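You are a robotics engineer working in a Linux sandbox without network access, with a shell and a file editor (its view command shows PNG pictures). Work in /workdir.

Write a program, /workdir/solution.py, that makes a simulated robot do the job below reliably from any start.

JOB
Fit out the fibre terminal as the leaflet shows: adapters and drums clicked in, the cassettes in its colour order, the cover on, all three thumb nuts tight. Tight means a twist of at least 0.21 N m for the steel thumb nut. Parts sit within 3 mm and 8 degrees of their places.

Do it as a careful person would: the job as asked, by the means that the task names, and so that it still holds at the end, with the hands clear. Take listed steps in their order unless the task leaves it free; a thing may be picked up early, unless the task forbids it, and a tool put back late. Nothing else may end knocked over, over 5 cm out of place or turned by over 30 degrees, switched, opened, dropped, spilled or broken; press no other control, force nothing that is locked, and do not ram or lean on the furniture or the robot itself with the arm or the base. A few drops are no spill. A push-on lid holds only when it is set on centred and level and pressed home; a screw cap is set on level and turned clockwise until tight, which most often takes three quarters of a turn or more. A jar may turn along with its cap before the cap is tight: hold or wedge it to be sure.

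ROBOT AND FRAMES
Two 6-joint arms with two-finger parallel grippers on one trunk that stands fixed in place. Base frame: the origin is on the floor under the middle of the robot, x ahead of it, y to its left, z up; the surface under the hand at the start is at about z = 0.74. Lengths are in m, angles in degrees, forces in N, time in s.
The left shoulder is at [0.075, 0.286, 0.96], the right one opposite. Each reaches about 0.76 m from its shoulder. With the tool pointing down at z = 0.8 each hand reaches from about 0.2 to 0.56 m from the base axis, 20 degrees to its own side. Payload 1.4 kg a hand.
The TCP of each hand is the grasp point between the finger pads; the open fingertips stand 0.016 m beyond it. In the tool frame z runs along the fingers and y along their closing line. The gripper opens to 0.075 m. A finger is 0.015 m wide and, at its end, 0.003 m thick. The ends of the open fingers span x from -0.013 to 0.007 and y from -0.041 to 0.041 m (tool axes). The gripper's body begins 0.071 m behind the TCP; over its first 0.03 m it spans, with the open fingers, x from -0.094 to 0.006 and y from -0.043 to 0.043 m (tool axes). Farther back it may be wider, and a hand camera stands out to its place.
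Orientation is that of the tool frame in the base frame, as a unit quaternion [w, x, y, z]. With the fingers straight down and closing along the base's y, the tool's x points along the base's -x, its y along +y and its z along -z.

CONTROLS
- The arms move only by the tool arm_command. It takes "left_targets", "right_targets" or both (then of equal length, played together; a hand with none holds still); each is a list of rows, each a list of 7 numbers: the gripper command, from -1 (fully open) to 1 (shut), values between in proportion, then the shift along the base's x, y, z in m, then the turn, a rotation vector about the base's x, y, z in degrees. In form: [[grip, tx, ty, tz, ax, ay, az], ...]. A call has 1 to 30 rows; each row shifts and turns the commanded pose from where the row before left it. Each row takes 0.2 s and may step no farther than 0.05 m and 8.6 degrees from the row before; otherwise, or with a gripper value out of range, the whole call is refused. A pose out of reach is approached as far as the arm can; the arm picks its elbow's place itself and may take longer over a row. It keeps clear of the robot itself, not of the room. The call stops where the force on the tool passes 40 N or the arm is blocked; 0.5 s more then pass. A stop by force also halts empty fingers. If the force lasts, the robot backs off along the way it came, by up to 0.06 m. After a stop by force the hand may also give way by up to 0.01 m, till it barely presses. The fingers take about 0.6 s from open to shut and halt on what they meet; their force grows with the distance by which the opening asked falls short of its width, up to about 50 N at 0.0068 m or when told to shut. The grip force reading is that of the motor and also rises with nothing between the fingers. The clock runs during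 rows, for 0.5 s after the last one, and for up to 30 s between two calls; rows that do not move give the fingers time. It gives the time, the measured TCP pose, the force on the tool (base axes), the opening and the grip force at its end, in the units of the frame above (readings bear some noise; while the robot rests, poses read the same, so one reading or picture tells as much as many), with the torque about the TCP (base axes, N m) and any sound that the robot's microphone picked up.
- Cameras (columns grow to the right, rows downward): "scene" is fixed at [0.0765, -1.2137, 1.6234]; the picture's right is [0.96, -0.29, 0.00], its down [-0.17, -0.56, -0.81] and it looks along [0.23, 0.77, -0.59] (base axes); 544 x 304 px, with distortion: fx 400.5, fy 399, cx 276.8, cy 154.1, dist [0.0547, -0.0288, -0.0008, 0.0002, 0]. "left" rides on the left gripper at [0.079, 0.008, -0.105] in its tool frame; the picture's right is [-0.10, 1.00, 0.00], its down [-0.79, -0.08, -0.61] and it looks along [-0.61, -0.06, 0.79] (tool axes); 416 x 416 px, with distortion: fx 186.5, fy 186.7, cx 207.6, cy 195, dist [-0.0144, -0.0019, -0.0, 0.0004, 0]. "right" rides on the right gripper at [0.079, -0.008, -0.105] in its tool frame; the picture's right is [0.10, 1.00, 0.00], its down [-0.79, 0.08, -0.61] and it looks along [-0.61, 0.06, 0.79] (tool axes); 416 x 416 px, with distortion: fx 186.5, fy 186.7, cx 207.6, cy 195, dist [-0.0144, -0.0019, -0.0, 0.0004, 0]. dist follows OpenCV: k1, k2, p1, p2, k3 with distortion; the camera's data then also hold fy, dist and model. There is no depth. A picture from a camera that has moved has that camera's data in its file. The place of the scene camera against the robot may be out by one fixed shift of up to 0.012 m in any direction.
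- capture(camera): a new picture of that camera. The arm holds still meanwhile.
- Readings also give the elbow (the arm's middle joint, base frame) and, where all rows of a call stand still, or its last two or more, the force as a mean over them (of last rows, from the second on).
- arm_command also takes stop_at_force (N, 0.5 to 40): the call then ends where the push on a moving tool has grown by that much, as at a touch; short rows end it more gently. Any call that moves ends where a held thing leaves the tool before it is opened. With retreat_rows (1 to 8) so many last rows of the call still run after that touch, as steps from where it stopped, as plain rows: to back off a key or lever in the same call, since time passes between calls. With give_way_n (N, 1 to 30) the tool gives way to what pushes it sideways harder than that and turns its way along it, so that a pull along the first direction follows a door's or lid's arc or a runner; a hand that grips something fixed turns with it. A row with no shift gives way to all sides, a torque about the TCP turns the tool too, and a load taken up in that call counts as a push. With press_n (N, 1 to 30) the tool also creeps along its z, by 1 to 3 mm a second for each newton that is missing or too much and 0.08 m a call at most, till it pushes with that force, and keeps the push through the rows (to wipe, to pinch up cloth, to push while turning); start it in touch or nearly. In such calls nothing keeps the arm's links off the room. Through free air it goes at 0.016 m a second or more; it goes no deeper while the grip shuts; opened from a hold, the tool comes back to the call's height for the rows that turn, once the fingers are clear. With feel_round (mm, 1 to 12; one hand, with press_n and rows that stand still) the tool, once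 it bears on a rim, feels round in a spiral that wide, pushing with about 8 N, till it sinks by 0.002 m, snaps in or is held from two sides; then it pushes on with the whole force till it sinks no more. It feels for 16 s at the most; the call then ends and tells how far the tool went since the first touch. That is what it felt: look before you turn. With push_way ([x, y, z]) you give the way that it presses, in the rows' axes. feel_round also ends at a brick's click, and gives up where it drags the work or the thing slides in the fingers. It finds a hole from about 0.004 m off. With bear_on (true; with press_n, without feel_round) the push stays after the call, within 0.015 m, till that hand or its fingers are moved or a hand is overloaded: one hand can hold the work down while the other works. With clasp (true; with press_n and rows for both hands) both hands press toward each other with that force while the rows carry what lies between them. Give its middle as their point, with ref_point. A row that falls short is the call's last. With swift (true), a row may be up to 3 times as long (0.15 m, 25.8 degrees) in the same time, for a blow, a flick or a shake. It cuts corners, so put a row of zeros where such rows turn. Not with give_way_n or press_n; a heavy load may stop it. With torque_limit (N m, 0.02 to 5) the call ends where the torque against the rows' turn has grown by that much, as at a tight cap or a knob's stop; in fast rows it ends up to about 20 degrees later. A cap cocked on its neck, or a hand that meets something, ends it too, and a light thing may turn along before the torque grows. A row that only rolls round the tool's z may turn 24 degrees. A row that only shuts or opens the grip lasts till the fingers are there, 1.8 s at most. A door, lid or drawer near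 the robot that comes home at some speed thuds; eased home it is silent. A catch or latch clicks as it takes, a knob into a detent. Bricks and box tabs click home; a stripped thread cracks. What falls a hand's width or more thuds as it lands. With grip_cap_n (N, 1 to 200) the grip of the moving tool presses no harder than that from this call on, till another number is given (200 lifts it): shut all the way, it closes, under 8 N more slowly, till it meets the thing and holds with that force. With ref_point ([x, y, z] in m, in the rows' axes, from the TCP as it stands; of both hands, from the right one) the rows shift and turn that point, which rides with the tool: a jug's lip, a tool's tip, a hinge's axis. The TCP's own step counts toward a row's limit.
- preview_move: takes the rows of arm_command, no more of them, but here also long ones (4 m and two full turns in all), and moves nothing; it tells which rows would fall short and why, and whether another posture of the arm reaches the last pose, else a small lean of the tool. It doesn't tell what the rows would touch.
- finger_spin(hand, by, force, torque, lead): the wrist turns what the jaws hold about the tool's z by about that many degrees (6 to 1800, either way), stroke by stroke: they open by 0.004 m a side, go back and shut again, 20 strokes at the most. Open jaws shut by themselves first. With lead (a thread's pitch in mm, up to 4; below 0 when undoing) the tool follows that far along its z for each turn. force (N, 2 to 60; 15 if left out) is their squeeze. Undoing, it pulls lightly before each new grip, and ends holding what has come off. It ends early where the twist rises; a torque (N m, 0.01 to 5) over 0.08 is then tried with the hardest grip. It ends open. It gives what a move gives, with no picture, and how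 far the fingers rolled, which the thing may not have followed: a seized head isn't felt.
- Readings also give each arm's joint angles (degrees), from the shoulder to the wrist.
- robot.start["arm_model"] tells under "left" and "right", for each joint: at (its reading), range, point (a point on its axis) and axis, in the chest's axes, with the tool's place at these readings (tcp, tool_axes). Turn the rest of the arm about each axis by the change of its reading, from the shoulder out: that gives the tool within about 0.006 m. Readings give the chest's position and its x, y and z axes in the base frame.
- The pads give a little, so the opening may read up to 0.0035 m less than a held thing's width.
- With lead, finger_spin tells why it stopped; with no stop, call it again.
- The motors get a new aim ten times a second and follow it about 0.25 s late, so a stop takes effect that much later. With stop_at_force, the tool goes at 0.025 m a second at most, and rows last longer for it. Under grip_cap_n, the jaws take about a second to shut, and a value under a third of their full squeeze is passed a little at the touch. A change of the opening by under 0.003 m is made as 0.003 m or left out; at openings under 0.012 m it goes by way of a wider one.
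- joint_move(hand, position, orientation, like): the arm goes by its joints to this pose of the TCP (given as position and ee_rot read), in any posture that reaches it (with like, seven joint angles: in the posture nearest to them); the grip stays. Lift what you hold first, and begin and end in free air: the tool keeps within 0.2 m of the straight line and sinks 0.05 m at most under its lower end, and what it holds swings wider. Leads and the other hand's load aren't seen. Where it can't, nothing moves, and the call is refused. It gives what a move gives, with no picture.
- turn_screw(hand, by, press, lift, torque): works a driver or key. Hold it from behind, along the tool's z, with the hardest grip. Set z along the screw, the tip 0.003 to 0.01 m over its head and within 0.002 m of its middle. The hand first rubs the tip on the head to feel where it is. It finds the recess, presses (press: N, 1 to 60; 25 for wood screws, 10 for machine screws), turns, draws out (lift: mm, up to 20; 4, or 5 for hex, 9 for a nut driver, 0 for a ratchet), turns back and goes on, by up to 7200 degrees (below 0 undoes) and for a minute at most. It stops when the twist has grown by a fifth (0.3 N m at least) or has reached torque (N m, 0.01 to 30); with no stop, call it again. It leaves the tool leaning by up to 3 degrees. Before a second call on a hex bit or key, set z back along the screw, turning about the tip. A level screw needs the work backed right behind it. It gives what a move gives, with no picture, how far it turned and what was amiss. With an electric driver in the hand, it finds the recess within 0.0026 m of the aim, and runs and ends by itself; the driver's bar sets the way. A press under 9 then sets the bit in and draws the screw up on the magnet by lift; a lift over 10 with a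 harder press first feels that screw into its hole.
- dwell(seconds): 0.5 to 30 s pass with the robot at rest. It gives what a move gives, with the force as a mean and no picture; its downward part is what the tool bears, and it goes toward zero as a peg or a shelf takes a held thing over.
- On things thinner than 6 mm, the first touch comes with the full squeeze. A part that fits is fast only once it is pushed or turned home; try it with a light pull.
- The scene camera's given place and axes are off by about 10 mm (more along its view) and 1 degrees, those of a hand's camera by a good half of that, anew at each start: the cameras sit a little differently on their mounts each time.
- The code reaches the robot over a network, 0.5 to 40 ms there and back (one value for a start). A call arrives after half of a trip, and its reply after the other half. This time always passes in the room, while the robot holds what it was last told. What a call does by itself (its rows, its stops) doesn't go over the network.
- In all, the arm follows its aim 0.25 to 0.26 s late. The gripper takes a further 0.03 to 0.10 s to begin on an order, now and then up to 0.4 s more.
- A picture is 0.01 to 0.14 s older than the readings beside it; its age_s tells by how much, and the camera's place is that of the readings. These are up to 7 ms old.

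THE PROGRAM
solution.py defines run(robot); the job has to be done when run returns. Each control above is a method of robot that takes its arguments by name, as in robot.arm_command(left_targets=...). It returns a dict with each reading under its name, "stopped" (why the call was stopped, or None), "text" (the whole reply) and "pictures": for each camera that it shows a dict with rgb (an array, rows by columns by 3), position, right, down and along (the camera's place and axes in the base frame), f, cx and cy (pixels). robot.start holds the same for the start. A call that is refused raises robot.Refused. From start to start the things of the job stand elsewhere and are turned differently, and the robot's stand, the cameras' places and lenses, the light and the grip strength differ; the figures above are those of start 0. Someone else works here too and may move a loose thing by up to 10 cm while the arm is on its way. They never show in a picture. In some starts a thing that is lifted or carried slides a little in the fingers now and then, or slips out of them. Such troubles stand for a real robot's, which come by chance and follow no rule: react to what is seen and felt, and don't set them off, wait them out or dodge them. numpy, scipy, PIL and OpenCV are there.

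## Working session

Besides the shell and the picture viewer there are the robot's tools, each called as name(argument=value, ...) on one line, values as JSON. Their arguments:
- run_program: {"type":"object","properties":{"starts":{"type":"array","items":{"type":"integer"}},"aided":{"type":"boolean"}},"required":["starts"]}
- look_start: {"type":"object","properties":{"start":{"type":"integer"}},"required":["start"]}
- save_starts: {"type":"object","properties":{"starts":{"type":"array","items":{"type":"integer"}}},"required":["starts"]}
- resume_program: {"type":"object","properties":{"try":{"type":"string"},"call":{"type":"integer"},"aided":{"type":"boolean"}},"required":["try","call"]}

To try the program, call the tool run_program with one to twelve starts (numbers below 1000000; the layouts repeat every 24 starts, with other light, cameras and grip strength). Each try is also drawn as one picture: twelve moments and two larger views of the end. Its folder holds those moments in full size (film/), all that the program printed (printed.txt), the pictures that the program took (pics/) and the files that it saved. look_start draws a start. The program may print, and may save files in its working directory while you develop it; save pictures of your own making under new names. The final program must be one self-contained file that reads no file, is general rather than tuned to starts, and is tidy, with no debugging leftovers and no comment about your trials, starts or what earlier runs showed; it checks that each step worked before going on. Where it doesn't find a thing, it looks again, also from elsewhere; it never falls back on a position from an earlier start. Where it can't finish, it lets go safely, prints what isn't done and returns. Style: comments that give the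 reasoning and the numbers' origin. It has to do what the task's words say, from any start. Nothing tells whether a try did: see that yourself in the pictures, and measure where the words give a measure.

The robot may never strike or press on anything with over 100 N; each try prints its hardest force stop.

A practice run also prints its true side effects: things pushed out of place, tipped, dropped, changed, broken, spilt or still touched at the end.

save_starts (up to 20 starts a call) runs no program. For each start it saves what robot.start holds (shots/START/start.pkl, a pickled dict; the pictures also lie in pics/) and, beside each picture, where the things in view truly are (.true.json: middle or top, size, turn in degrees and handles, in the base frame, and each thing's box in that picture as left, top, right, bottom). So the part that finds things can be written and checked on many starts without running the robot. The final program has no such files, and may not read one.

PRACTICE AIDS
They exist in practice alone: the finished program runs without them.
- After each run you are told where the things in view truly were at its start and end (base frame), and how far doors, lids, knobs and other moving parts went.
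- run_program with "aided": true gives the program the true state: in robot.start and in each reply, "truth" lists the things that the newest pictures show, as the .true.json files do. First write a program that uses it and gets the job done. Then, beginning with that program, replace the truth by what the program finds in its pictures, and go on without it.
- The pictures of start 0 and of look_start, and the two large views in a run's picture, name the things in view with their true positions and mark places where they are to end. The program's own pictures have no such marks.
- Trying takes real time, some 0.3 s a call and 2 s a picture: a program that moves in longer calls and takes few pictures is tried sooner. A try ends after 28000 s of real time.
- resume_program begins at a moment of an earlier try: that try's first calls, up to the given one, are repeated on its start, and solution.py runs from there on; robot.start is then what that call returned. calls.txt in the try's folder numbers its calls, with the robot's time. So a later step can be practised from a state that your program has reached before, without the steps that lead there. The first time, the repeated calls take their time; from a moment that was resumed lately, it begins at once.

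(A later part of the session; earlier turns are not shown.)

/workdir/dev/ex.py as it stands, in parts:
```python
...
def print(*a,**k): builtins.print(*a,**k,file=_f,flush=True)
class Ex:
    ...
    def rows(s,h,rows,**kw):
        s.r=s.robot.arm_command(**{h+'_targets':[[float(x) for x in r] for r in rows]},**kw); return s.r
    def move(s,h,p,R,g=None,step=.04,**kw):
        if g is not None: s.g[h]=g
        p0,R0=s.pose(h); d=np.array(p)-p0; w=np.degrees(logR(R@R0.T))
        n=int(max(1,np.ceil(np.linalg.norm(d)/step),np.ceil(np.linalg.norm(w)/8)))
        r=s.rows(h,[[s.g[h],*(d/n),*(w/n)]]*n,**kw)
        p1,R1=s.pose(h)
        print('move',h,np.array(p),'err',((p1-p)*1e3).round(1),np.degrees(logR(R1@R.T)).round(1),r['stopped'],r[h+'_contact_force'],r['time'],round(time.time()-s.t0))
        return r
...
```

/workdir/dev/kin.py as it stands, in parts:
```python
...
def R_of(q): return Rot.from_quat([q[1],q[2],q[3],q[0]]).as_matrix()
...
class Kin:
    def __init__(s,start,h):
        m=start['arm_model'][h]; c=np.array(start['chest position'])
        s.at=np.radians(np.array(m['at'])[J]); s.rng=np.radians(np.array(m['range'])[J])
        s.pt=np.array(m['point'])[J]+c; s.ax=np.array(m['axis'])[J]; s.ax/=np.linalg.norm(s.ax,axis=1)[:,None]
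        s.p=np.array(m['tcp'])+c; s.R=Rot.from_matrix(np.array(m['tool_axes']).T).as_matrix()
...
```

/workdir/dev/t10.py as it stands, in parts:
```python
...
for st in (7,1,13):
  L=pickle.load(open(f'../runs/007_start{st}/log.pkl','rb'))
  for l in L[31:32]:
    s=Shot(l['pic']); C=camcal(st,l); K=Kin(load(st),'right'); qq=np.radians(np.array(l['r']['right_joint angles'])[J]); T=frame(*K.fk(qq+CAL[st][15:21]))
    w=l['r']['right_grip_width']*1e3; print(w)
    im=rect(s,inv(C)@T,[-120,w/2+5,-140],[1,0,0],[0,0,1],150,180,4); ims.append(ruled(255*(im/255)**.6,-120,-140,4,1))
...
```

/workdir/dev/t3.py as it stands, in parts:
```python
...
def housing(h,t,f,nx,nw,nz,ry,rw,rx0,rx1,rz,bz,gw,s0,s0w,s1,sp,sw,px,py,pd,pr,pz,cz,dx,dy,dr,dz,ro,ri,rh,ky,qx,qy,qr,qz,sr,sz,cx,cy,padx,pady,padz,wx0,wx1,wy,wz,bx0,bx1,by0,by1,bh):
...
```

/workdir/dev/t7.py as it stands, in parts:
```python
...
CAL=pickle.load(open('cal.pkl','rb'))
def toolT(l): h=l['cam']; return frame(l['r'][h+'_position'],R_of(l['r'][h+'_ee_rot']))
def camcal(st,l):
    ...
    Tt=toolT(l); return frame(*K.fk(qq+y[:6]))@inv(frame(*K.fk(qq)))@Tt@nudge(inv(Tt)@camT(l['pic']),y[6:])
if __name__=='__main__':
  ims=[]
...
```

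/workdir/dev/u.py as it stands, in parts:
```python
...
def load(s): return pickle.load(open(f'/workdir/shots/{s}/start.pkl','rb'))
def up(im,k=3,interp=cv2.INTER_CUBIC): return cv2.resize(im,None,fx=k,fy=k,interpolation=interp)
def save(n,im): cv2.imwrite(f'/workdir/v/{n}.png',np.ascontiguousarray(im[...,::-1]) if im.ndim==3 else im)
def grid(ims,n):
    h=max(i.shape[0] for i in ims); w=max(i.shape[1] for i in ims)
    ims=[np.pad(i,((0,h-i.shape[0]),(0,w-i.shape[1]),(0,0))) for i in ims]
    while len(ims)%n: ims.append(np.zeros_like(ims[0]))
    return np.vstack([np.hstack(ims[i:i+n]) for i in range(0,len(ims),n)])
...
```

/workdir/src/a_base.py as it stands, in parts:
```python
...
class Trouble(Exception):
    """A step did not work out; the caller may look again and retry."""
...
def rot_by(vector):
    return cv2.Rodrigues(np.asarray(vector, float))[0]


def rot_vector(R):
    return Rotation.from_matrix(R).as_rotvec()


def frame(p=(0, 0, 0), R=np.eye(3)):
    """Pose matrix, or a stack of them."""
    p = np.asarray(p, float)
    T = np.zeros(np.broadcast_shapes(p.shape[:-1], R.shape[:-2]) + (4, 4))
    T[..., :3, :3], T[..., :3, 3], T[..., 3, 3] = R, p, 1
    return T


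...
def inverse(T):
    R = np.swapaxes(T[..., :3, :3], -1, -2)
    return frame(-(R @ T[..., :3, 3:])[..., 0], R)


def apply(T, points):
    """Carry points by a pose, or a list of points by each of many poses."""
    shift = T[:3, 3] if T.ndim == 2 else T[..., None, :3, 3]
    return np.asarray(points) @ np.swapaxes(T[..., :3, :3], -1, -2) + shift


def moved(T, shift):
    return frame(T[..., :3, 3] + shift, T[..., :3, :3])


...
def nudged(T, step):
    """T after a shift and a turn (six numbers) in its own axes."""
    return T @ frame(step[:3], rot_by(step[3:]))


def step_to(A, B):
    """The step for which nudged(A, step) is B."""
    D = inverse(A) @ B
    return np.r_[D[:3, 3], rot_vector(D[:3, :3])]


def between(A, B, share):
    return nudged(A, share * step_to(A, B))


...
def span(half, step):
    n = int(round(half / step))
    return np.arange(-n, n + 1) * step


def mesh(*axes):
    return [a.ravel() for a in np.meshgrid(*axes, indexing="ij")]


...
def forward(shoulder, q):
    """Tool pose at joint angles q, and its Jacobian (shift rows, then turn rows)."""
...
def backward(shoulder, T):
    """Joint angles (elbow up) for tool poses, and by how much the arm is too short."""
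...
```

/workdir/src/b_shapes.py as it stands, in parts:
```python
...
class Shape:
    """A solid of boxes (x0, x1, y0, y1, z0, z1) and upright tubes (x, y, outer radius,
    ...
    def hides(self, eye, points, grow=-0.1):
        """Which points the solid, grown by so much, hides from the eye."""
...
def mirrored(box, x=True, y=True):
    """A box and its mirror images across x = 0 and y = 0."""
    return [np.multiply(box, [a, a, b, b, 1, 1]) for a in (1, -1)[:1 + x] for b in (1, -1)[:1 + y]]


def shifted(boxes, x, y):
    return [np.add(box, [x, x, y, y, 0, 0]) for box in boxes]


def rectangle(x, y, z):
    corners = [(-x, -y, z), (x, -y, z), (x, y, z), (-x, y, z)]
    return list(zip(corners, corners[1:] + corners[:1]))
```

```bash
cd /workdir; cat > src/d_vision.py <<'EOF'


# ---------------------------------------------------------------- pictures

# Spreads (mm, radians) of what is known about a pose before a picture is fitted.
UNKNOWN = np.array([50, 50, 50, 0.3, 0.3, 0.3])
STANDING = np.array([50, 50, 1.0, 0.004, 0.004, 1.0])


class Shot:
    """One picture of a hand camera, with the state of its arm."""

    def __init__(self, picture, arm):
        self.rgb = np.ascontiguousarray(picture["rgb"])
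        self.size = np.array(self.rgb.shape[1::-1])
        self.focal = np.array([picture["f"], picture["fy"]])
        self.centre = np.array([picture["cx"], picture["cy"]])
        self.lens = np.array(picture["dist"], float)
        self.arm, self.q, self.opening = arm, arm.q.copy(), arm.opening
        self.refresh()

    def refresh(self):
        """Work out the camera's place anew, from what is now known about the arm."""
        self.tool = self.arm.true_pose(self.q)
        self.pose = self.tool @ self.arm.mount
        self._fingers = self._grain = self._image = None

    @property
    def image(self):
        if self._image is None:
            self._image = cv2.GaussianBlur(self.rgb.astype(np.float32), (0, 0), 0.6)
        return self._image

    @property
    def fingers(self):
        """Mask of the pixels that the hand itself takes up."""
        if self._fingers is None:
            mask = np.zeros(self.rgb.shape[:2], np.uint8)
            for piece in hand_pieces(self.opening):
                corners = np.clip(self.pixels(apply(self.tool, piece)), -2000, 2000)
                cv2.fillConvexPoly(mask, cv2.convexHull((corners * 8).astype(np.int32)), 1, shift=3)
            self._fingers = cv2.dilate(mask, np.ones((3, 3))) > 0
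        return self._fingers

    @property
    def grain(self):
        """Edge normals as complex numbers of twice their angle, of size near 1 at a clear edge."""
        if self._grain is None:
            gx, gy = (cv2.Sobel(self.image, -1, *d, scale=1 / 8) for d in ((1, 0), (0, 1)))
            xx, yy, xy = (cv2.GaussianBlur(g.mean(2), (0, 0), 0.5) for g in (gx * gx, gy * gy, gx * gy))
            faint = 4.0  # grey levels a pixel; the grain of a bare surface stays below it
            self._grain = (xx - yy + 2j * xy) / (xx + yy + faint ** 2) * ~self.fingers
        return self._grain

    def pixels(self, points):
        local = (points - self.pose[:3, 3]) @ self.pose[:3, :3]
        depth = np.maximum(local[..., 2], 1.0)
        x, y = local[..., 0] / depth, local[..., 1] / depth
        r = np.minimum(x * x + y * y, 4)
        k1, k2, p1, p2 = self.lens[:4]
        gain = 1 + k1 * r + k2 * r * r
        u = x * gain + 2 * p1 * x * y + p2 * (r + 2 * x * x)
        v = y * gain + 2 * p2 * x * y + p1 * (r + 2 * y * y)
        return np.stack([u, v], -1) * self.focal + self.centre

    def sample(self, uv, image=None):
        return cv2.remap(self.image if image is None else image, uv.astype(np.float32), None,
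                         cv2.INTER_CUBIC, borderMode=cv2.BORDER_REPLICATE)

    def shows(self, points, others=()):
        """Which points are in the picture and hidden neither by the hand nor by other things."""
        uv = self.pixels(points)
        seen = (uv > 2).all(-1) & (uv < self.size - 3).all(-1)
        u, v = np.rint(uv[seen]).astype(int).T
        seen[seen] = ~self.fingers[v, u]
        for shape, pose in others:
            back = inverse(pose)
            seen[seen] = ~shape.hides(apply(back, self.pose[:3, 3]), apply(back, points[seen]), 0.3)
        return seen

    def visible(self, shape, pose, others=()):
        edges = shape.edges(apply(inverse(pose), self.pose[:3, 3]))
        seen = self.shows(apply(pose, edges[0]), others)
        return [part[seen] for part in edges]

    def normals(self, pose, points, ways):
        """Pixels of edge points, the edges' normals there, and pixels per mm along them."""
        uv = self.pixels(apply(pose, points))
        along = self.pixels(apply(pose, points + ways)) - uv
        scale = np.linalg.norm(along, axis=-1) + 1e-9
        return uv, along[..., ::-1] * [-1, 1] / scale[..., None], scale

    def measure(self, pose, points, ways, runs, radius):
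        """For each edge point: how far the picture's edge lies off it (pixels), the weight
        of that finding, and how the point moves across its edge with a step of the pose."""
        uv, normal, scale = self.normals(pose, points, ways)
        offsets = span(radius + 0.5, 0.5)
        profile = self.sample(uv[:, None] + normal[:, None] * offsets[:, None])
        slope, offsets = profile[:, 2:] - profile[:, :-2], offsets[1:-1]
        # Averaging with the neighbours on the same edge brings out faint edges.
        joined = (runs[1:] == runs[:-1]).astype(np.float32)
        total = slope.copy()
        total[1:] += slope[:-1] * joined[:, None, None]
        total[:-1] += slope[1:] * joined[:, None, None]
        g = np.sqrt((total ** 2).mean(2)) / (1 + np.r_[0, joined] + np.r_[joined, 0])[:, None]
        peak = (g[:, 1:-1] >= g[:, :-2]) & (g[:, 1:-1] > np.maximum(g[:, 2:], 2))
        appeal = peak * np.sqrt(g[:, 1:-1]) * np.exp(-0.5 * (offsets[1:-1] / (0.6 * radius)) ** 2)
        best, row, found = appeal.argmax(1) + 1, np.arange(len(g)), peak.any(1)
        a, b, c = g[row, best - 1], g[row, best], g[row, best + 1]
        off = found * (offsets[best] + 0.25 * (a - c) / np.minimum(a - 2 * b + c, -1e-6))
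        weight = found * np.minimum(b / 20, 1) * np.minimum(scale, 1)
        relative = inverse(self.pose) @ pose
        local = apply(relative, points)
        pull = normal * self.focal / local[:, 2:]
        pull = np.c_[pull, -(pull * local[:, :2]).sum(1) / local[:, 2]] @ relative[:3, :3]
        return off, weight, np.c_[pull, np.cross(points, pull)]

    def fit(self, shape, pose, spread, radii=(3, 2, 2, 1.5), others=(), anchor=None):
        """The pose near the given one that lays the shape's edges on the picture's, and the
        share of its edge points that then lie within 0.8 pixel of one."""
        anchor = pose if anchor is None else anchor
        prior = np.diag(np.asarray(spread, float) ** -2)
        for i, radius in enumerate(radii):
            if i % 3 == 0:
                edges = self.visible(shape, pose, others)
            if len(edges[0]) < 12:
                return pose, 0.0
            off, weight, J = self.measure(pose, *edges, radius)
            step, back = np.zeros(6), prior @ step_to(pose, anchor)
            for width in (0.6, 0.25, 0.2, 0.2):
                w = weight / (1 + ((off - J @ step) / (radius * width)) ** 2) ** 1.5
                step = np.linalg.solve(J.T @ (J * w[:, None]) + prior, J.T @ (w * off) + back)
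            pose = nudged(pose, step)
        return pose, float(np.mean((abs(off - J @ step) < 0.8) & (weight > 0)))

    def scan(self, shape, poses, others=(), most=160):
        """How well the shape's edges agree with the picture at each of many similar poses."""
        points, ways, _ = self.visible(shape, poses[len(poses) // 2], others)
        if len(points) < 12:
            return np.zeros(len(poses))
        thinned = slice(None, None, len(points) // most + 1)
        uv, normal, _ = self.normals(poses, points[thinned], ways[thinned])
        u, v = np.moveaxis(np.clip(np.rint(uv), 0, self.size - 1).astype(int), -1, 0)
        return (self.grain[v, u] * (normal[..., 0] - 1j * normal[..., 1]) ** 2).real.mean(-1)

    def search(self, shape, poses, spread, others=(), tries=3):
        """Fit from the most promising of many poses; the best result and its share of edges."""
        scores = self.scan(shape, poses, others)
        corners = self.pixels(apply(poses, [shape.low, shape.high])).reshape(len(poses), -1)
        results = []
        for _ in range(tries):
            i = scores.argmax()
            results.append(self.fit(shape, poses[i], spread, others=others))
            scores[abs(corners - corners[i]).max(1) < 3] = -1
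        return max(results, key=lambda result: result[1])
EOF
cat > src/c_parts.py <<'EOF'


# The hand, in tool axes. At these depths z a finger runs from x = 6.5 back to the
# given x and is so thick; measured in pictures of one hand by the other.
FINGER_Z = np.array([16, 6, -5, -16, -25, -31, -44, -52])
FINGER_BACK = np.array([-6.5, -17, -28, -40, -51, -62, -96, -96])
FINGER_THICK = np.array([2.8, 4.2, 5.8, 9.5, 13, 15.5, 22, 24])
FINGER_FRONT = 6.5
BODY = [(-96, 10, -48, 48, -101, -62), (-76, -12, -32, 32, -170, -101)]


def hand_pieces(opening):
    """Corner points of convex pieces that together make up the hand."""
    pieces = [list(itertools.product(*np.reshape(box, (3, 2)))) for box in BODY]
    for side in (-1, 1):
        levels = [[(x, side * (opening / 2 + y), z) for x in (FINGER_FRONT, back) for y in (0, thick)]
                  for z, back, thick in zip(FINGER_Z, FINGER_BACK, FINGER_THICK)]
        levels.append([(x, y, -70) for x, y, _ in levels[-1]])
        pieces += [lower + upper for lower, upper in zip(levels, levels[1:])]
    return np.array(pieces, float)
EOF
cat > build <<'EOF'
#!/bin/bash
cd /workdir; cat src/[a-y]_*.py > dev/lib.py
EOF
chmod +x build; ./build; cd dev; export OMP_NUM_THREADS=1 OPENBLAS_NUM_THREADS=1; cat > t9.py <<'EOF'
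from lib import *; from u import *; from ba2 import overlay
import k2
from kin import R_of
np.set_printoptions(precision=2,suppress=True,linewidth=170)
def camT(pic):
    M=np.array([pic['right'],pic['down'],pic['along']]).T; u,_,v=np.linalg.svd(M); return frame(np.array(pic['position'])*1e3-TABLE,u@v)
def toolT(l): h=l['cam']; return frame(np.array(l['r'][h+'_position'])*1e3-TABLE,R_of(l['r'][h+'_ee_rot']))
class FA:
    q=np.zeros(6)
    def true_pose(s,q): return np.eye(4)
F0=dict(xb0=-6.5,xb1=-28,xb2=-48,t0=2.8,t1=5.5,t2=12,t3=20,x1=6.5,x2=6.5,x3=6.5,yi=0,yb1=0,yb2=0,z1=-4,zb=16)
def fingers(w,xb0,xb1,xb2,t0,t1,t2,t3,x1,x2,x3,yi,yb1,yb2,z1,zb):
    L=[]
    for k in (-1,1):
        P=[(xb2,yb2,-23),(xb1,yb1,-5),(xb0,yi,zb),(6.5,yi,16),(6.5,t0,16),(x1,t1,z1),(x2,t2,-22),(x3,t3,-40)]
        P=[(x,k*(y+w/2),z) for x,y,z in P]; L+=list(zip(P,P[1:]))
    return L
NS=[14,16,8,3,14,14,14]*2
def pts(L):
    L=np.array(L); return np.vstack([a+np.outer((np.arange(n)+.5)/n,b-a) for (a,b),n in zip(L,NS)]),np.repeat((L[:,1]-L[:,0])/np.linalg.norm(L[:,1]-L[:,0],axis=1)[:,None],NS,0),np.repeat(np.arange(14),NS)
if __name__=='__main__':
    CAL=pickle.load(open('cal.pkl','rb')); G=[]
    for st in CAL:
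        L=pickle.load(open(f'../runs/007_start{st}/log.pkl','rb'))
        for h in ('left','right'):
            ls=[l for l in L if l['cam']==h and l['tag']=='housing']; y=CAL[st][3:15] if h=='left' else CAL[st][15:27]
            C=inverse(toolT(ls[0]))@camT(ls[0]['pic']); a=FA(); a.mount=moved(C,C[:3,:3]@y[6:9]*1e3); V=[]
            for l in ls:
                a.opening=l['r'][h+'_grip_width']*1e3; V.append(Shot(l['pic'],a))
            G.append([st,h,C,np.eye(4),V])
    par=dict(F0); keys=[k for k in par if k not in ('zb',)]; K=len(keys); TIP=frame([0,0,16])
    for R in (8,6,4,3,2,2,1.5,1.5):
        N=K+6*len(G); rows=[]
        for gi,g in enumerate(G):
            for s in g[4]:
                w=s.opening; P,D,E=pts(fingers(w,**par)); d,w0,Jm=s.measure(g[3]@TIP,P-[0,0,16],D,E,R); w0=w0*(w0>.6*np.minimum(s.normals(g[3],P,D)[2],1))
                Jp=np.stack([((pts(fingers(w,**{**par,k:par[k]+.01}))[0]-P)*Jm[:,:3]).sum(1)/.01 for k in keys],1)
                rows.append((gi,np.c_[Jp*(R<5),Jm],d,w0,E%7))
        x=np.zeros(N)
        for it in range(5):
            H=np.diag(np.r_[[1]*K,[.01,.01,.01,*[1/.003**2]*3]*len(G)]); b=np.zeros(N); rr=[]
            for gi,g in enumerate(G): b[K+6*gi+3:K+6*gi+6]=-rot_vector(g[3][:3,:3])/.003**2
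            for gi,A,d,w0,E in rows:
                idx=np.r_[:K,K+6*gi:K+6*gi+6]; r=d-A@x[idx]; w=w0/(1+(r/(R*.25 if it else R))**2)**1.5; H[np.ix_(idx,idx)]+=A.T@(A*w[:,None]); b[idx]+=A.T@(w*d); rr.append(np.c_[r,E][w0>0])
            x=np.linalg.solve(H,b)
        for k,dx in zip(keys,x): par[k]+=dx
        for gi,g in enumerate(G): g[3]=nudged(g[3]@TIP,x[K+6*gi:K+6*gi+6])@inverse(TIP)
    rr=np.vstack(rr); print([round(np.median(abs(rr[rr[:,1]==e,0])),2) for e in range(7)])
    print({k:round(float(v),2) for k,v in par.items()})
    d=np.array([np.r_[apply(g[3],[0,0,16])-[0,0,16],rot_vector(g[3][:3,:3])/DEG] for g in G]); print(d.mean(0),d.std(0))
    pickle.dump((par,{(g[0],g[1]):(g[2],inverse(g[3])@g[4][0].pose) for g in G}),open('mounts.pkl','wb'))
    print(np.std([g[2] for g in G[::2]],0))
EOF
python t9.py
```

```text
[np.float64(0.12), np.float64(0.12), np.float64(0.12), np.float64(0.14), np.float64(0.09), np.float64(0.08), np.float64(0.08)]
{'xb0': -5.48, 'xb1': -22.78, 'xb2': -39.85, 't0': 2.81, 't1': 7.44, 't2': 11.7, 't3': 19.35, 'x1': 6.98, 'x2': 7.06, 'x3': 6.97, 'yi': 0.27, 'yb1': 0.48, 'yb2': 1.86, 'z1': -11.54, 'zb': 16.0}
[-1.29 -0.24 -0.87  0.03  0.01 -0.01] [2.62 1.4  2.26 0.24 0.15 0.25]
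[[0.   0.   0.   0.23]
 [0.   0.   0.   0.34]
 [0.   0.   0.   0.21]
 [0.   0.   0.   0.  ]]
```

```bash
cd /workdir/dev; export OMP_NUM_THREADS=1 OPENBLAS_NUM_THREADS=1; cat > t11.py <<'EOF'
from t9 import *
from scipy.optimize import least_squares
D={**pickle.load(open('h2_0.pkl','rb')),**pickle.load(open('h2_1.pkl','rb'))}; MO=pickle.load(open('mounts.pkl','rb'))[1]
TIP=frame([0,0,16])
def feats(q):
    a=np.cumsum(q[1:4]); s=np.sin([a[0],a[1]-STRAIGHT_ELBOW,a[2]])
    return np.array([.6*s[0]+.4*s[1]+.1*s[2],.8*s[1]+.2*s[2],s[2]])
variants={'off':0,'sag':1,'sag+base':2,'sag+base+mnt':3}
out={v:[] for v in variants}; XS={v:[] for v in variants}
for st in sorted(D):
    W,res=D[st]; W=moved(frame(W[:3,3]*1e3,W[:3,:3]),-TABLE); obs=[]
    for l,T,q in res:
        if q<.73: continue
        h=l['cam']; obs.append((h,backward(SHOULDERS[h],toolT(l))[0],frame(T[:3,3]*1e3,T[:3,:3])))
    for name,v in variants.items():
        sd=np.r_[[.06]*6,[.008]*3,[3 if v>2 else .5]*3,[.03 if v else 1e-6]*3,[.02 if v>1 else 1e-6]*2]; n=len(sd)
        def resid(x,raw=False):
            Wn=nudged(W,np.r_[x[0]*.4,x[1]*.4,0,0,0,x[2]*.005]); r=[]
            for h,q,T in obs:
                y=(x[3:3+n] if h=='left' else x[3+n:])*sd; dq=y[:6].copy(); dq[1:4]+=y[12:15]*(feats(q)-.7)
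                Tt=forward(SHOULDERS[h],q+dq)[0]; S=frame(SHOULDERS[h]); Tt=S@frame(R=rot_by([y[15],y[16],0]))@inverse(S)@Tt
                C=nudged(TIP,np.r_[y[9:12],y[6:9]])@inverse(TIP)@MO[st,h][1]
                e=step_to(Tt,Wn@inverse(T)@inverse(C)); r.append(np.r_[Tt[:3,:3]@e[:3],Tt[:3,:3]@e[3:]/DEG])
            r=np.array(r)
            return r if raw else np.r_[(r/[.7,.8,.6,.12,.12,.15]).ravel(),x]
        x=least_squares(resid,np.zeros(3+2*n),max_nfev=6).x; out[name].append(resid(x,True)); XS[name]+=[x[3:3+n]*sd,x[3+n:]*sd]
for name in variants:
    X=np.array(XS[name])*np.r_[[1/DEG]*9,1,1,1,[1/DEG]*5]
    print(name,np.sqrt((np.vstack(out[name])**2).mean(0))); print('  mean',X.mean(0)); print('  sd  ',X.std(0))
EOF
python t11.py
```

```text
off [1.01 1.23 1.19 0.17 0.18 0.15]
  mean [-0.15  0.44 -0.34  0.68  0.03  0.03  0.01 -0.01 -0.09 -0.55  0.15 -0.06  0.    0.    0.    0.   -0.  ]
  sd   [0.8  1.5  2.13 2.94 1.58 2.15 0.27 0.16 0.21 1.07 0.3  0.4  0.   0.   0.   0.   0.  ]
sag [0.98 1.23 1.02 0.17 0.17 0.15]
  mean [-0.16  0.43 -0.39  0.87  0.01  0.02  0.04 -0.02 -0.08 -0.54  0.13  0.05  0.13  0.11  0.4   0.   -0.  ]
  sd   [0.81 1.61 2.09 2.94 1.6  2.15 0.28 0.15 0.19 1.06 0.27 0.35 1.08 1.72 0.37 0.   0.  ]
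sag+base [0.95 1.2  0.88 0.16 0.17 0.14]
  mean [-0.13  0.44 -0.36  0.85  0.1  -0.01  0.05 -0.01 -0.08 -0.52  0.12  0.05  0.11  0.02  0.4   0.23 -0.27]
  sd   [0.8  2.3  1.94 2.69 1.58 2.16 0.24 0.24 0.18 0.95 0.26 0.34 1.04 1.51 0.46 0.77 0.57]
sag+base+mnt [0.91 1.16 0.89 0.15 0.17 0.14]
  mean [-0.12  0.2  -0.24  0.77  0.09 -0.06  0.05 -0.06 -0.   -1.23  0.23 -0.3   0.1   0.16  0.37  0.16 -0.09]
  sd   [0.78 1.97 1.73 2.46 1.58 2.18 0.24 0.19 0.04 2.36 0.72 2.26 1.15 1.36 0.63 0.71 0.33]
```

```bash
cd /workdir/dev; export OMP_NUM_THREADS=1 OPENBLAS_NUM_THREADS=1; python -c "
from u import *
L=pickle.load(open('../runs/006_start0/log.pkl','rb'))
def c(i,x,y,w=90,k=5): 
    x=min(max(0,x-w//2),416-w); y=min(max(0,y-w//2),416-w); return up(L[i]['pic']['rgb'][::-1,::-1][y:y+w,x:x+w],k)
save('a',grid([c(0,128,343),c(0,290,312),c(1,230,310),c(3,218,318,150,3),c(5,225,360,150,3),c(11,165,360),c(11,235,335),c(13,140,335),c(14,108,358),c(14,228,280),c(17,228,322),c(9,325,230)],4))
print([ (i,l['tag']) for i,l in enumerate(L) if l['tag'] in('drum','nut','capsule')])
save('b',grid([L[i]['pic']['rgb'][::-1,::-1] for i in (10,15,16,18,19,6,8,12)],4))
"
```

```text
[(9, 'drum'), (10, 'drum'), (14, 'nut'), (15, 'nut'), (16, 'nut'), (17, 'capsule'), (18, 'capsule'), (19, 'capsule')]
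```

View /workdir/v/a.png

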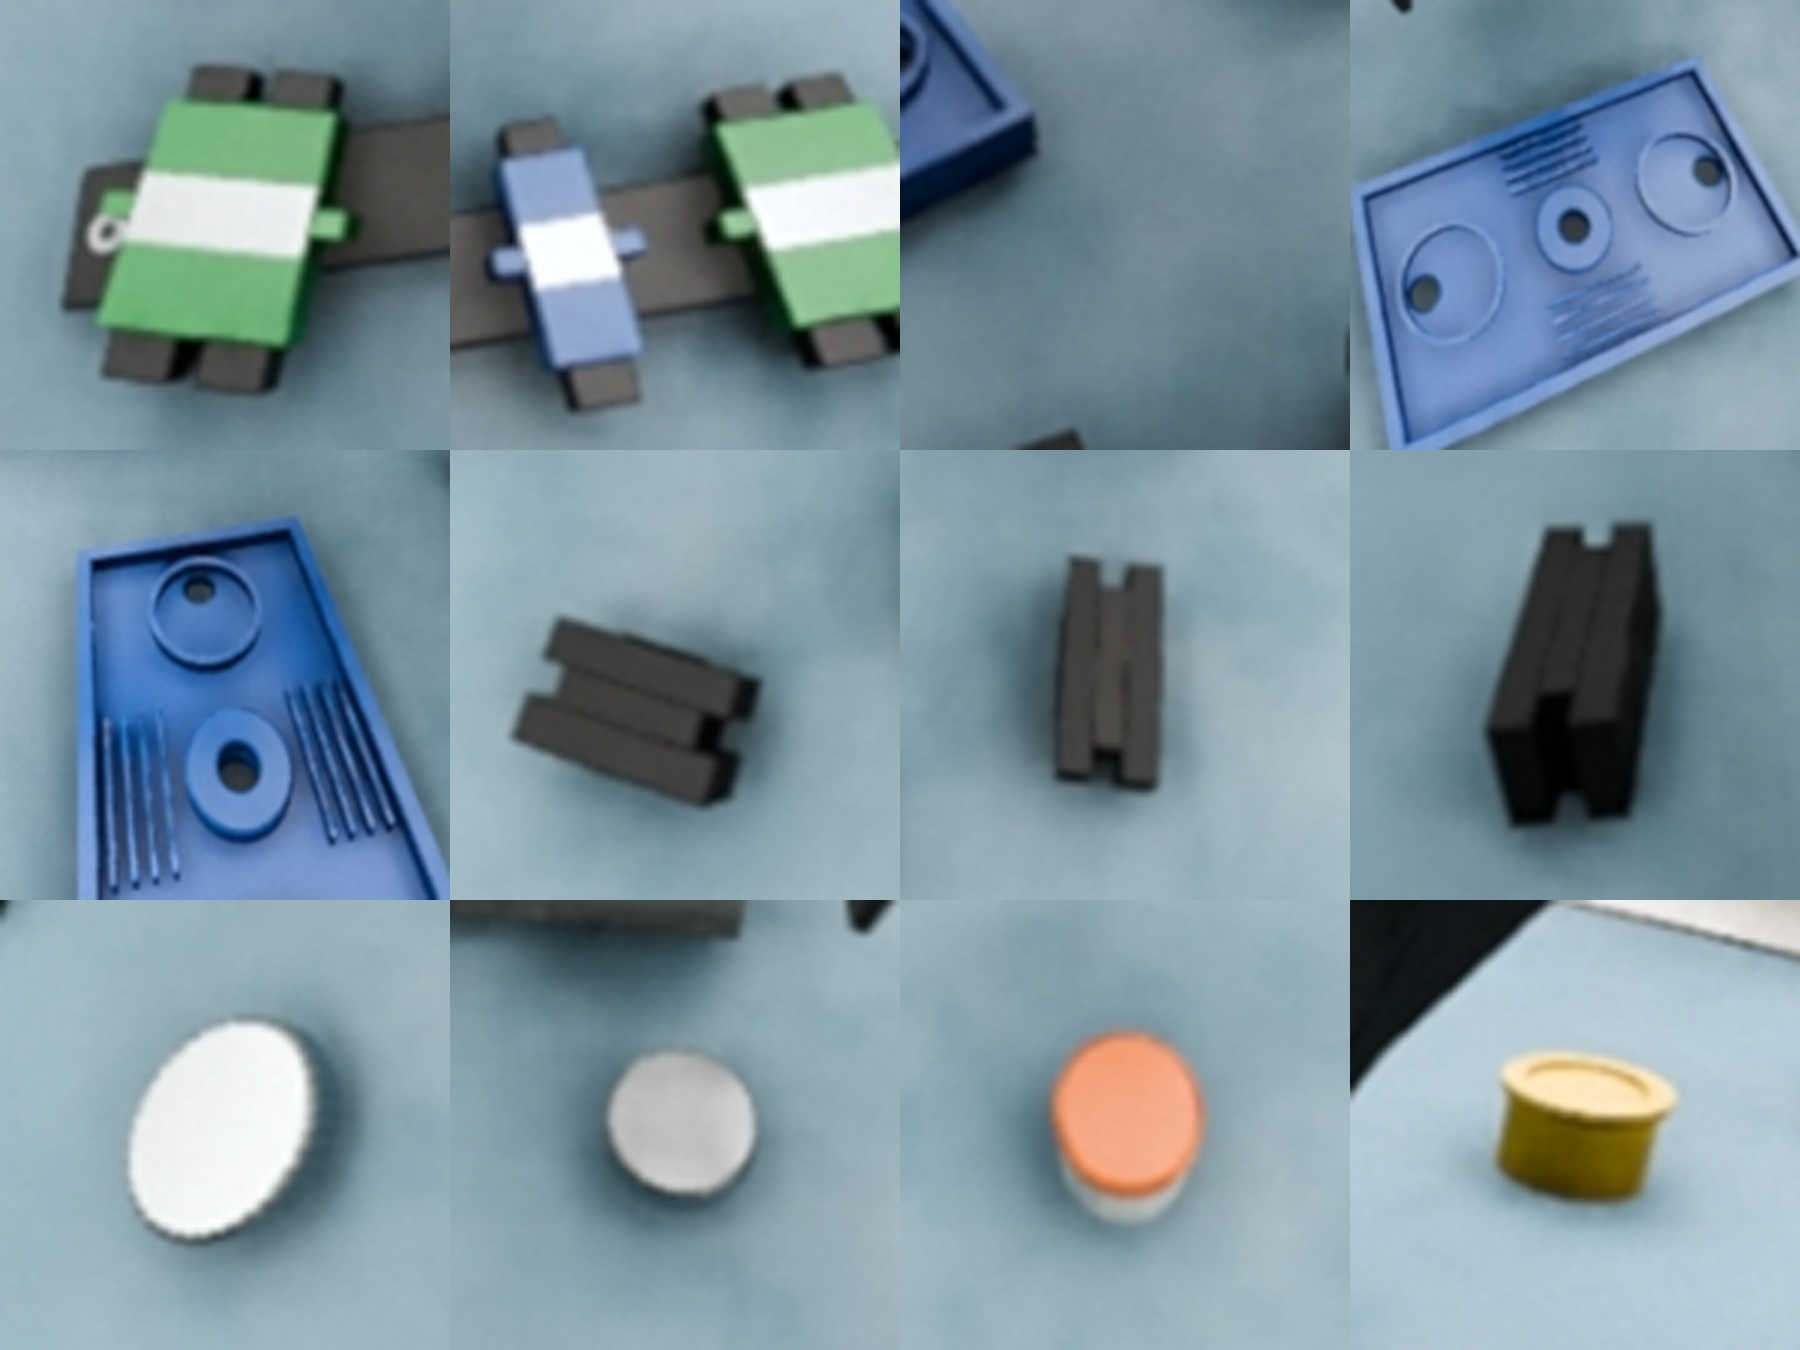

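```bash
cd /workdir; cat > src/c_parts.py <<'EOF'


# All sizes below were measured in close pictures of the hand cameras. A part's
# origin is the middle of its underside, with x along its longer side.

SLOTS = [(-75.8, 6.7)] + [(-44.3 + 37.9 * i, 13.2) for i in range(4)]  # middle, half width
RAIL_Y, STACK, CRADLE, MIDDLE_ROW, POST_X, NOTCHES = -55, (-55, 47), (62, 47), -8, 113, (-70, 0, 70)
HALF_X, HALF_Y, WALL, RIM, FLOOR = 130, 105, 3.4, 32.8, 3.1


def housing_solids():
    """Boxes and tubes of the housing without its floor; -y is the notched front."""
    inner_x, inner_y = HALF_X - WALL, HALF_Y - WALL
    boxes = mirrored((inner_x, HALF_X, -HALF_Y, HALF_Y, FLOOR, RIM), y=False)
    boxes += [(-inner_x, inner_x, inner_y, HALF_Y, FLOOR, RIM), (-inner_x, inner_x, -HALF_Y, -inner_y, FLOOR, 11)]
    ends = [-inner_x] + [x + side for x in NOTCHES for side in (-11, 11)] + [inner_x]
    boxes += [(a, b, -HALF_Y, -inner_y, 11, RIM) for a, b in zip(ends[::2], ends[1::2])]
    rail = [(-94, 94, -8, 8, FLOOR, 17)]
    ends = [-94] + [x + side * half for x, half in SLOTS for side in (-1, 1)] + [94]
    for a, b in zip(ends[::2], ends[1::2]):
        rail += mirrored((a, b, 1.7, 8, 17, 24), x=False)
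    cradle = [(-36, 36, -20, 20, FLOOR, 9)] + mirrored((40.4, 44.8, -16, 16, FLOOR, 15.5), y=False)
    cradle += mirrored((30, 40, 25.3, 30, FLOOR, 15.7))
    tubes = [(*STACK, 2.7, 0, FLOOR, 46.6), (0, MIDDLE_ROW, 14.6, 11.6, FLOOR, 9)]
    for side in (-1, 1):
        tubes += [(STACK[0] + side * 38, STACK[1], 2.7, 0, FLOOR, 42.8), (side * 62, MIDDLE_ROW, 4.8, 0, FLOOR, 18.5),
                  (side * POST_X, 0, 8, 0, FLOOR, 63), (side * POST_X, 0, 2.7, 0, 63, 74)]
    return boxes + shifted(rail, 0, RAIL_Y) + shifted(cradle, *CRADLE), tubes


def adapter_shape(half, caps):
    boxes = [(-half, half, -13.7, 13.7, 0, 9.3)] + mirrored((half, half + 4.6, -1.5, 1.5, 0, 9.3), y=False)
    for x in caps:
        boxes += mirrored((x - 4.7, x + 4.7, 13.7, 19, 1, 8.3), x=False)
    return Shape(boxes, lines=[((-half, y, 9.3), (half, y, 9.3)) for y in (-4.5, 4.5)], spacing=1)


def cassette_shape():
    boxes = [(-50, 50, -28, 28, 0, 2)] + mirrored((-50, 50, 25, 28, 2, 9), x=False)
    boxes += mirrored((47, 50, -25, 25, 2, 9), y=False)
    return Shape(boxes, [(0, 0, 8.5, 3.5, 2, 9)] + [(x, 0, 12, 11, 2, 5) for x in (-31, 31)])


def cover_shape():
    """The cover is clear, so its edges are drawn as lines that nothing of it hides."""
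    lines = rectangle(HALF_X, HALF_Y, 33) + rectangle(HALF_X, HALF_Y, 0)
    return Shape([(-30, 30, -6, 6, 33, 57)], lines=lines, spacing=2)


class Kind:
    """A sort of part: its shape, the width and heading (degrees from the part's y) of each
    way to grip it, and how far above its underside the fingertips then end."""

    def __init__(self, name, shape, grips, tip=0.0, hull=None):
        self.name, self.shape, self.grips, self.tip = name, shape, grips, tip
        self.round = not len(shape.boxes)
        self.height = shape.high[2]
        self.hull = hull or (shape if self.round else Shape([np.c_[shape.low, shape.high]], spacing=5))


def all_round(width):
    return [(width, heading) for heading in range(0, 180, 15)]


HOUSING_WALLS = Shape(*housing_solids(), spacing=20)
HOUSING = Kind("housing", Shape([(-HALF_X, HALF_X, -HALF_Y, HALF_Y, 0, FLOOR), *HOUSING_WALLS.boxes.reshape(-1, 6)],
                                HOUSING_WALLS.tubes, spacing=2.5), [], hull=HOUSING_WALLS)
SINGLE = Kind("blue adapter", adapter_shape(6.4, [0]), [(38, 0)])
TWIN = Kind("green adapter", adapter_shape(12.9, [-6.4, 6.4]), [(38, 0)])
SPLITTER = Kind("splitter", Shape([(-40, 40, -25, 25, 0, 12)], lines=rectangle(31, 12.5, 12)), [(50, 0)])
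CASSETTES = [Kind(colour + " cassette", cassette_shape(), [(56, 0)])
             for colour in ("blue", "orange", "green", "brown")]  # from the bottom up, as in the leaflet
NUT = Kind("thumb nut", Shape(tubes=[(0, 0, 8, 0, 0, 4), (0, 0, 14, 0, 4, 15)], spacing=1), all_round(28), tip=2)
CAPSULE = Kind("capsule", Shape(tubes=[(0, 0, 11, 0, 0, 23), (0, 0, 11.2, 0, 23, 30)], spacing=1), all_round(22), tip=12)
DRUM = Kind("drum", Shape(tubes=[(0, 0, 15, 0, 0, 20), (0, 0, 16.7, 12, 20, 22)], spacing=1), all_round(32), tip=7)
GROMMET = Kind("grommet", Shape([(-10.8, 10.8, -2, 2, 0, 22)] + mirrored((-14.5, 14.5, 2, 7.5, 0, 22), x=False), spacing=1),
               [(15, 0)], tip=6)
COVER = Kind("cover", cover_shape(), [(12, 0), (60, 90)], tip=37,
             hull=Shape([(-HALF_X, HALF_X, -HALF_Y, HALF_Y, 0, 33), (-30, 30, -6, 6, 33, 57)], spacing=15))


class Seat:
    """Where a part belongs in the housing. Its underside meets the guides at the height
    entry; push (N) is what presses it home."""

    def __init__(self, kind, x, y, z, entry, push):
        self.kind, self.pose, self.entry, self.push = kind, frame([x, y, z]), entry, push
        self.thing = None


def leaflet_steps():
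    """The seats of steps 2 to 10 of the leaflet; within a step the order is free, but for the stack."""
    return [
        [Seat(TWIN if i else SINGLE, x, RAIL_Y, 17, 24, 25) for i, (x, _) in enumerate(SLOTS)],
        [Seat(SPLITTER, *CRADLE, 9, 16, 8)],
        *[[Seat(kind, *STACK, FLOOR + 9 * i, 47, 6)] for i, kind in enumerate(CASSETTES)],
        [Seat(NUT, *STACK, FLOOR + 36, 47, 5)],
        [Seat(CAPSULE, 0, MIDDLE_ROW, FLOOR, 9, 8)] + [Seat(DRUM, x, MIDDLE_ROW, FLOOR, 19, 25) for x in (-62, 62)],
        [Seat(GROMMET, x, WALL / 2 - HALF_Y, 11, RIM, 15) for x in NOTCHES],
        [Seat(COVER, 0, 0, RIM, 44, 6)],
        [Seat(NUT, x, 0, 66, 74, 5) for x in (-POST_X, POST_X)],
    ]


# The hand, in tool axes. At these depths z a finger runs from its front face back
# to the given x and is so thick; measured in pictures of one hand by the other.
FINGER_Z = np.array([16, 6, -5, -12, -22, -31, -44, -52])
FINGER_BACK = np.array([-6.5, -16, -27, -35, -47, -62, -96, -96])
FINGER_THICK = np.array([2.8, 4.5, 6.4, 7.6, 11.7, 15.5, 21.5, 24])
FINGER_FRONT = 6.8
BODY = [(-96, 10, -48, 48, -101, -62), (-76, -12, -32, 32, -170, -101)]
# The outline of a finger as its own camera sees it: x, y beyond half the opening, z.
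FINGER_OUTLINE = np.array([(-39.9, 1.9, -23), (-22.8, 0.5, -5), (-5.5, 0.3, 16), (6.5, 0.3, 16),
                           (6.5, 2.8, 16), (7, 7.4, -11.5), (7.1, 11.7, -22), (7, 19.4, -40)])
TIP = frame([0, 0, 16])


def hand_pieces(opening):
    """Corner points of convex pieces that together make up the hand."""
    pieces = [list(itertools.product(*np.reshape(box, (3, 2)))) for box in BODY]
    for side in (-1, 1):
        levels = [[(x, side * (opening / 2 + y), z) for x in (FINGER_FRONT, back) for y in (0, thick)]
                  for z, back, thick in zip(FINGER_Z, FINGER_BACK, FINGER_THICK)]
        levels.append([(x, y, -70) for x, y, _ in levels[-1]])
        pieces += [lower + upper for lower, upper in zip(levels, levels[1:])]
    return np.array(pieces, float)


def hand_points(opening, mount):
    """Points over the hand's surface, closest together near the fingertips."""
    points = []
    for z in (16, 12, 7, 1, -6, -14, -23, -33, -44, -54):
        back, thick = (np.interp(-z, -FINGER_Z, table) for table in (FINGER_BACK, FINGER_THICK))
        for x in np.linspace(back, FINGER_FRONT, int((FINGER_FRONT - back) / (6 - z / 8)) + 2):
            points += [(x, side * (opening / 2 + y), z) for side in (-1, 1) for y in (0, thick)]
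    for box in BODY:
        points += itertools.product(np.linspace(*box[:2], 5), np.linspace(*box[2:4], 5), box[5:])
    # The camera is a 20 mm cube just behind its lens, on a stick from the motor.
    cube = apply(mount, list(itertools.product((-11, 0, 11), (-11, 0, 11), (-22, 0))))
    return np.vstack([points, cube, np.linspace((-12, 0, -120), cube.mean(0), 6)])
EOF
cat > src/e_arm.py <<'EOF'


# -------------------------------------------------------------------- arms

STIFFNESS = np.array([80, 80, 80, 10, 10, 10]) * 1e3  # N mm a radian, from pressing on the table
WIDEST = 75.0
SHUT = 0.0


class Arm:
    """One arm. Its true joint angles are the readings plus offsets that calibration finds."""

    def __init__(self, robot, name):
        self.robot, self.name, self.shoulder = robot, name, SHOULDERS[name]
        self.side = np.sign(self.shoulder[1])
        self.offsets = np.zeros(6)
        self.read(robot.start)
        picture = robot.start["pictures"][name]
        axes = Rotation.from_matrix(np.transpose([picture[k] for k in ("right", "down", "along")]))
        self.mount = inverse(self.tool) @ frame(np.multiply(picture["position"], 1e3) - TABLE, axes.as_matrix())
        self.aim, self.goal, self.asked = self.q, self.tool, WIDEST
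        self.trim = np.zeros(3)  # shift of the aim that makes up for friction and sag
        self.weight = 0.0  # of what is held, in N
        self.thing = self.grip = None  # what is held, and its pose in the tool's axes
        self.heard = ""

    def read(self, reply):
        """Take in the readings. The position has the finest steps, so it is trusted most."""
        w, x, y, z = reply[self.name + "_ee_rot"]
        angles = np.delete(reply[self.name + "_joint angles"], 2) - [0, 0, 0, 0, 90, 0]
        angles = angles * DEG * [-self.side, 1, 1, 1, -self.side, -self.side]
        position = np.multiply(reply[self.name + "_position"], 1e3) - TABLE
        pose, J = forward(self.shoulder, angles)
        turn = rot_vector(Rotation.from_quat([x, y, z, w]).as_matrix() @ pose[:3, :3].T)
        scale = np.r_[[1 / 0.1] * 3, [1 / 0.0006] * 3]  # rounding of the readings: mm, radians
        A, b = J * scale[:, None], np.r_[position - pose[:3, 3], turn] * scale
        self.q = angles + np.linalg.solve(A.T @ A + np.eye(6) / 0.0006 ** 2, A.T @ b)
        self.opening = reply[self.name + "_grip_width"] * 1e3
        self.force = np.array(reply[self.name + "_contact_force"], float)

    def true_pose(self, q):
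        return forward(self.shoulder, q + self.offsets)[0]

    @property
    def tool(self):
        return self.true_pose(self.q)

    def leeway(self, poses):
        """Degrees by which the joints stay inside their working range at these poses.

        The range ends 3 degrees before each stop, and 12 before a straight elbow,
        where the arm could no longer correct its reach.
        """
        q, short = backward(self.shoulder, poses)
        read = q - self.offsets
        stops = np.minimum(read - RANGES[:, 0], RANGES[:, 1] - read).min(-1) / DEG - 3
        elbow = (np.minimum(q[..., 2], read[..., 2]) - STRAIGHT_ELBOW) / DEG - 12
        return np.minimum(stops, elbow - np.maximum(short, 0))

    def aim_for(self, pose, push=(0, 0, 0)):
        """The reading to ask for so that the tool comes to the pose and pushes with that force."""
        q = backward(self.shoulder, moved(pose, self.trim))[0]
        force = np.add(push, self.weight * UP)
        aim = q - self.offsets + forward(self.shoulder, q)[1][:3].T @ force / STIFFNESS
        aim[2] = max(aim[2], STRAIGHT_ELBOW + 6 * DEG)
        return np.clip(aim, RANGES[:, 0] + DEG, RANGES[:, 1] - DEG)

    def take_in(self, reply):
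        self.read(reply)
        self.heard += " ".join(line for line in reply["text"].splitlines() if "sound" in line or "heard" in line)
        if reply["stopped"]:
            self.aim, self.goal, self.trim = self.q, self.tool, np.zeros(3)
            raise Trouble(f"the {self.name} arm {reply['stopped']}")

    def play(self, aims, opening=None, stride=45, **options):
        """Go through the aims by the joints, in rows of at most stride mm and 8 degrees."""
        self.asked = self.asked if opening is None else min(opening, WIDEST)
        rows, last = [], forward(self.shoulder, self.aim)[0]
        for aim in aims:
            for count in itertools.count(1):
                poses = [last] + [forward(self.shoulder, q)[0] for q in np.linspace(self.aim, aim, count + 1)[1:]]
                steps = np.array([np.r_[b[:3, 3] - a[:3, 3], rot_vector(b[:3, :3] @ a[:3, :3].T) / DEG]
                                  for a, b in zip(poses, poses[1:])])
                if (np.linalg.norm(steps.reshape(-1, 2, 3), axis=2) <= [stride, 8.2]).all():
                    break
            rows += [[1 - 2 * self.asked / WIDEST, *(s[:3] / 1e3), *s[3:]] for s in steps]
            self.aim, last = aim, poses[-1]
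        for i in range(0, len(rows), 30):
            targets = {self.name + "_targets": np.array(rows[i:i + 30]).tolist()}
            self.take_in(self.robot.arm_command(**targets, **options))

    def line(self, goal, push=(0, 0, 0), stride=25, **options):
        """Move in a straight line, ending with the given push."""
        step = step_to(self.goal, goal)
        count = int(max(np.linalg.norm(step[:3]) / stride, np.linalg.norm(step[3:]) / (7 * DEG))) + 1
        shares = np.arange(1, count + 1) / count
        aims = [self.aim_for(between(self.goal, goal, s), np.multiply(push, s)) for s in shares]
        self.goal = goal
        self.play(aims, **options)

    def settle(self, goal, within=(1.0, 1.0, 2.0), tries=4, **options):
        """Move to a pose in free air and correct the aim till the readings agree with it."""
        for _ in range(tries):
            self.line(goal, **options)
            miss = goal[:3, 3] - self.tool[:3, 3]
            if (abs(miss) < within).all():
                break
            self.trim = self.trim + 0.7 * np.clip(miss, -8, 8)

    def jaws(self, opening, **options):
        self.play([self.aim], opening, **options)

    def look(self):
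        picture = self.robot.capture(camera=self.name)["pictures"][self.name]
        shot = Shot(picture, self)
        DEV.shot(shot)  #dbg
        return shot

    def find_fingers(self, shots):
        """Set the camera's place on its mount by the outlines of the open fingers.

        It may be 20 mm off, mostly along the view. The fingers are darker than
        nearly anything behind them, so only clear edges count.
        """
        def outline(opening):
            corners = [(FINGER_OUTLINE + [0, opening / 2, 0]) * [1, side, 1] for side in (-1, 1)]
            return Shape(lines=[pair for c in corners for pair in zip(c, c[1:])], spacing=1)

        views = [(shot, outline(shot.opening)) for shot in shots]
        shifts = np.transpose(mesh(span(9, 1), span(9, 1), span(22, 2))) @ self.mount[:3, :3].T
        scores = 0
        for shot, shape in views[:4]:
            shot.refresh()
            shot.fingers[:] = False
            scores = scores + shot.scan(shape, shot.tool @ frame(shifts), most=60)
        shift = shifts[scores.argmax()]
        for radius in (3, 2, 1.5, 1.5):
            found = []
            for shot, shape in views:
                off, weight, J = shot.measure(shot.tool @ frame(shift), *shape.edges(self.mount[:3, 3]), radius)
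                found.append(np.c_[J[:, :3], off, weight ** 2 / (1 + (off / (0.3 * radius)) ** 2)])
            J, off, weight = np.split(np.vstack(found), [3, 4], axis=1)
            shift = shift + np.linalg.solve(J.T @ (J * weight) + 0.01 * np.eye(3), J.T @ (weight * off)).ravel()
        self.mount = moved(self.mount, -shift)
        for shot in shots:
            shot.refresh()
EOF
cat > dev/devtools.py <<'EOF'
import os, pickle, time, numpy as np, builtins
np.set_printoptions(precision=1,suppress=True,linewidth=190)
class Dev:
    def __init__(s): s.f=open('log.txt','w') if os.path.exists('.link') else None; s.meta=[]; s.t0=time.time(); s.robot=None; s.truth=None; s.clock=0
    def __call__(s,*a):
        builtins.print(f'[{s.clock:.0f}s p{len(s.meta)-1}]',*[round(float(x),2) if isinstance(x,(float,np.floating)) else x for x in a],file=s.f,flush=True)
    def shot(s,shot):
        shot.index=len(s.meta); s.meta.append(dict(arm=shot.arm.name,q=shot.q,opening=shot.opening,focal=shot.focal,centre=shot.centre,lens=shot.lens,mount=shot.arm.mount,offsets=shot.arm.offsets,fits=[],time=s.clock))
    def fit(s,shot,name,pose,share,tag=''):
        if hasattr(shot,'index') and s.meta: s.meta[shot.index]['fits'].append((name,np.linalg.inv(shot.pose)@pose,share,tag)); s.meta[shot.index].update(mount=shot.arm.mount,offsets=shot.arm.offsets)
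    def watch(s,robot):
        class W:
            start=robot.start; Refused=robot.Refused
            def __getattr__(w,k):
                def f(**kw):
                    r=getattr(robot,k)(**kw); s.clock=r.get('time',s.clock); s.truth=r.get('truth',s.truth); s.last=r; return r
                return f
        s.truth=robot.start.get('truth'); return W()
    def save(s): pickle.dump(s.meta,open('meta.pkl','wb')); s('cpu',time.process_time(),'wall',time.time()-s.t0)
DEV=Dev()
EOF
cat > build <<'EOF'
#!/bin/bash
# dev/lib.py: all parts with the debug lines; final.py: without them
cd /workdir; (echo "import sys; sys.path.insert(0,'/workdir/dev'); from devtools import DEV"; cat src/[a-z]_*.py) > dev/lib.py
cat src/[a-z]_*.py | grep -v '#dbg' > final.py
EOF
./build
```

```text
(no output)
```

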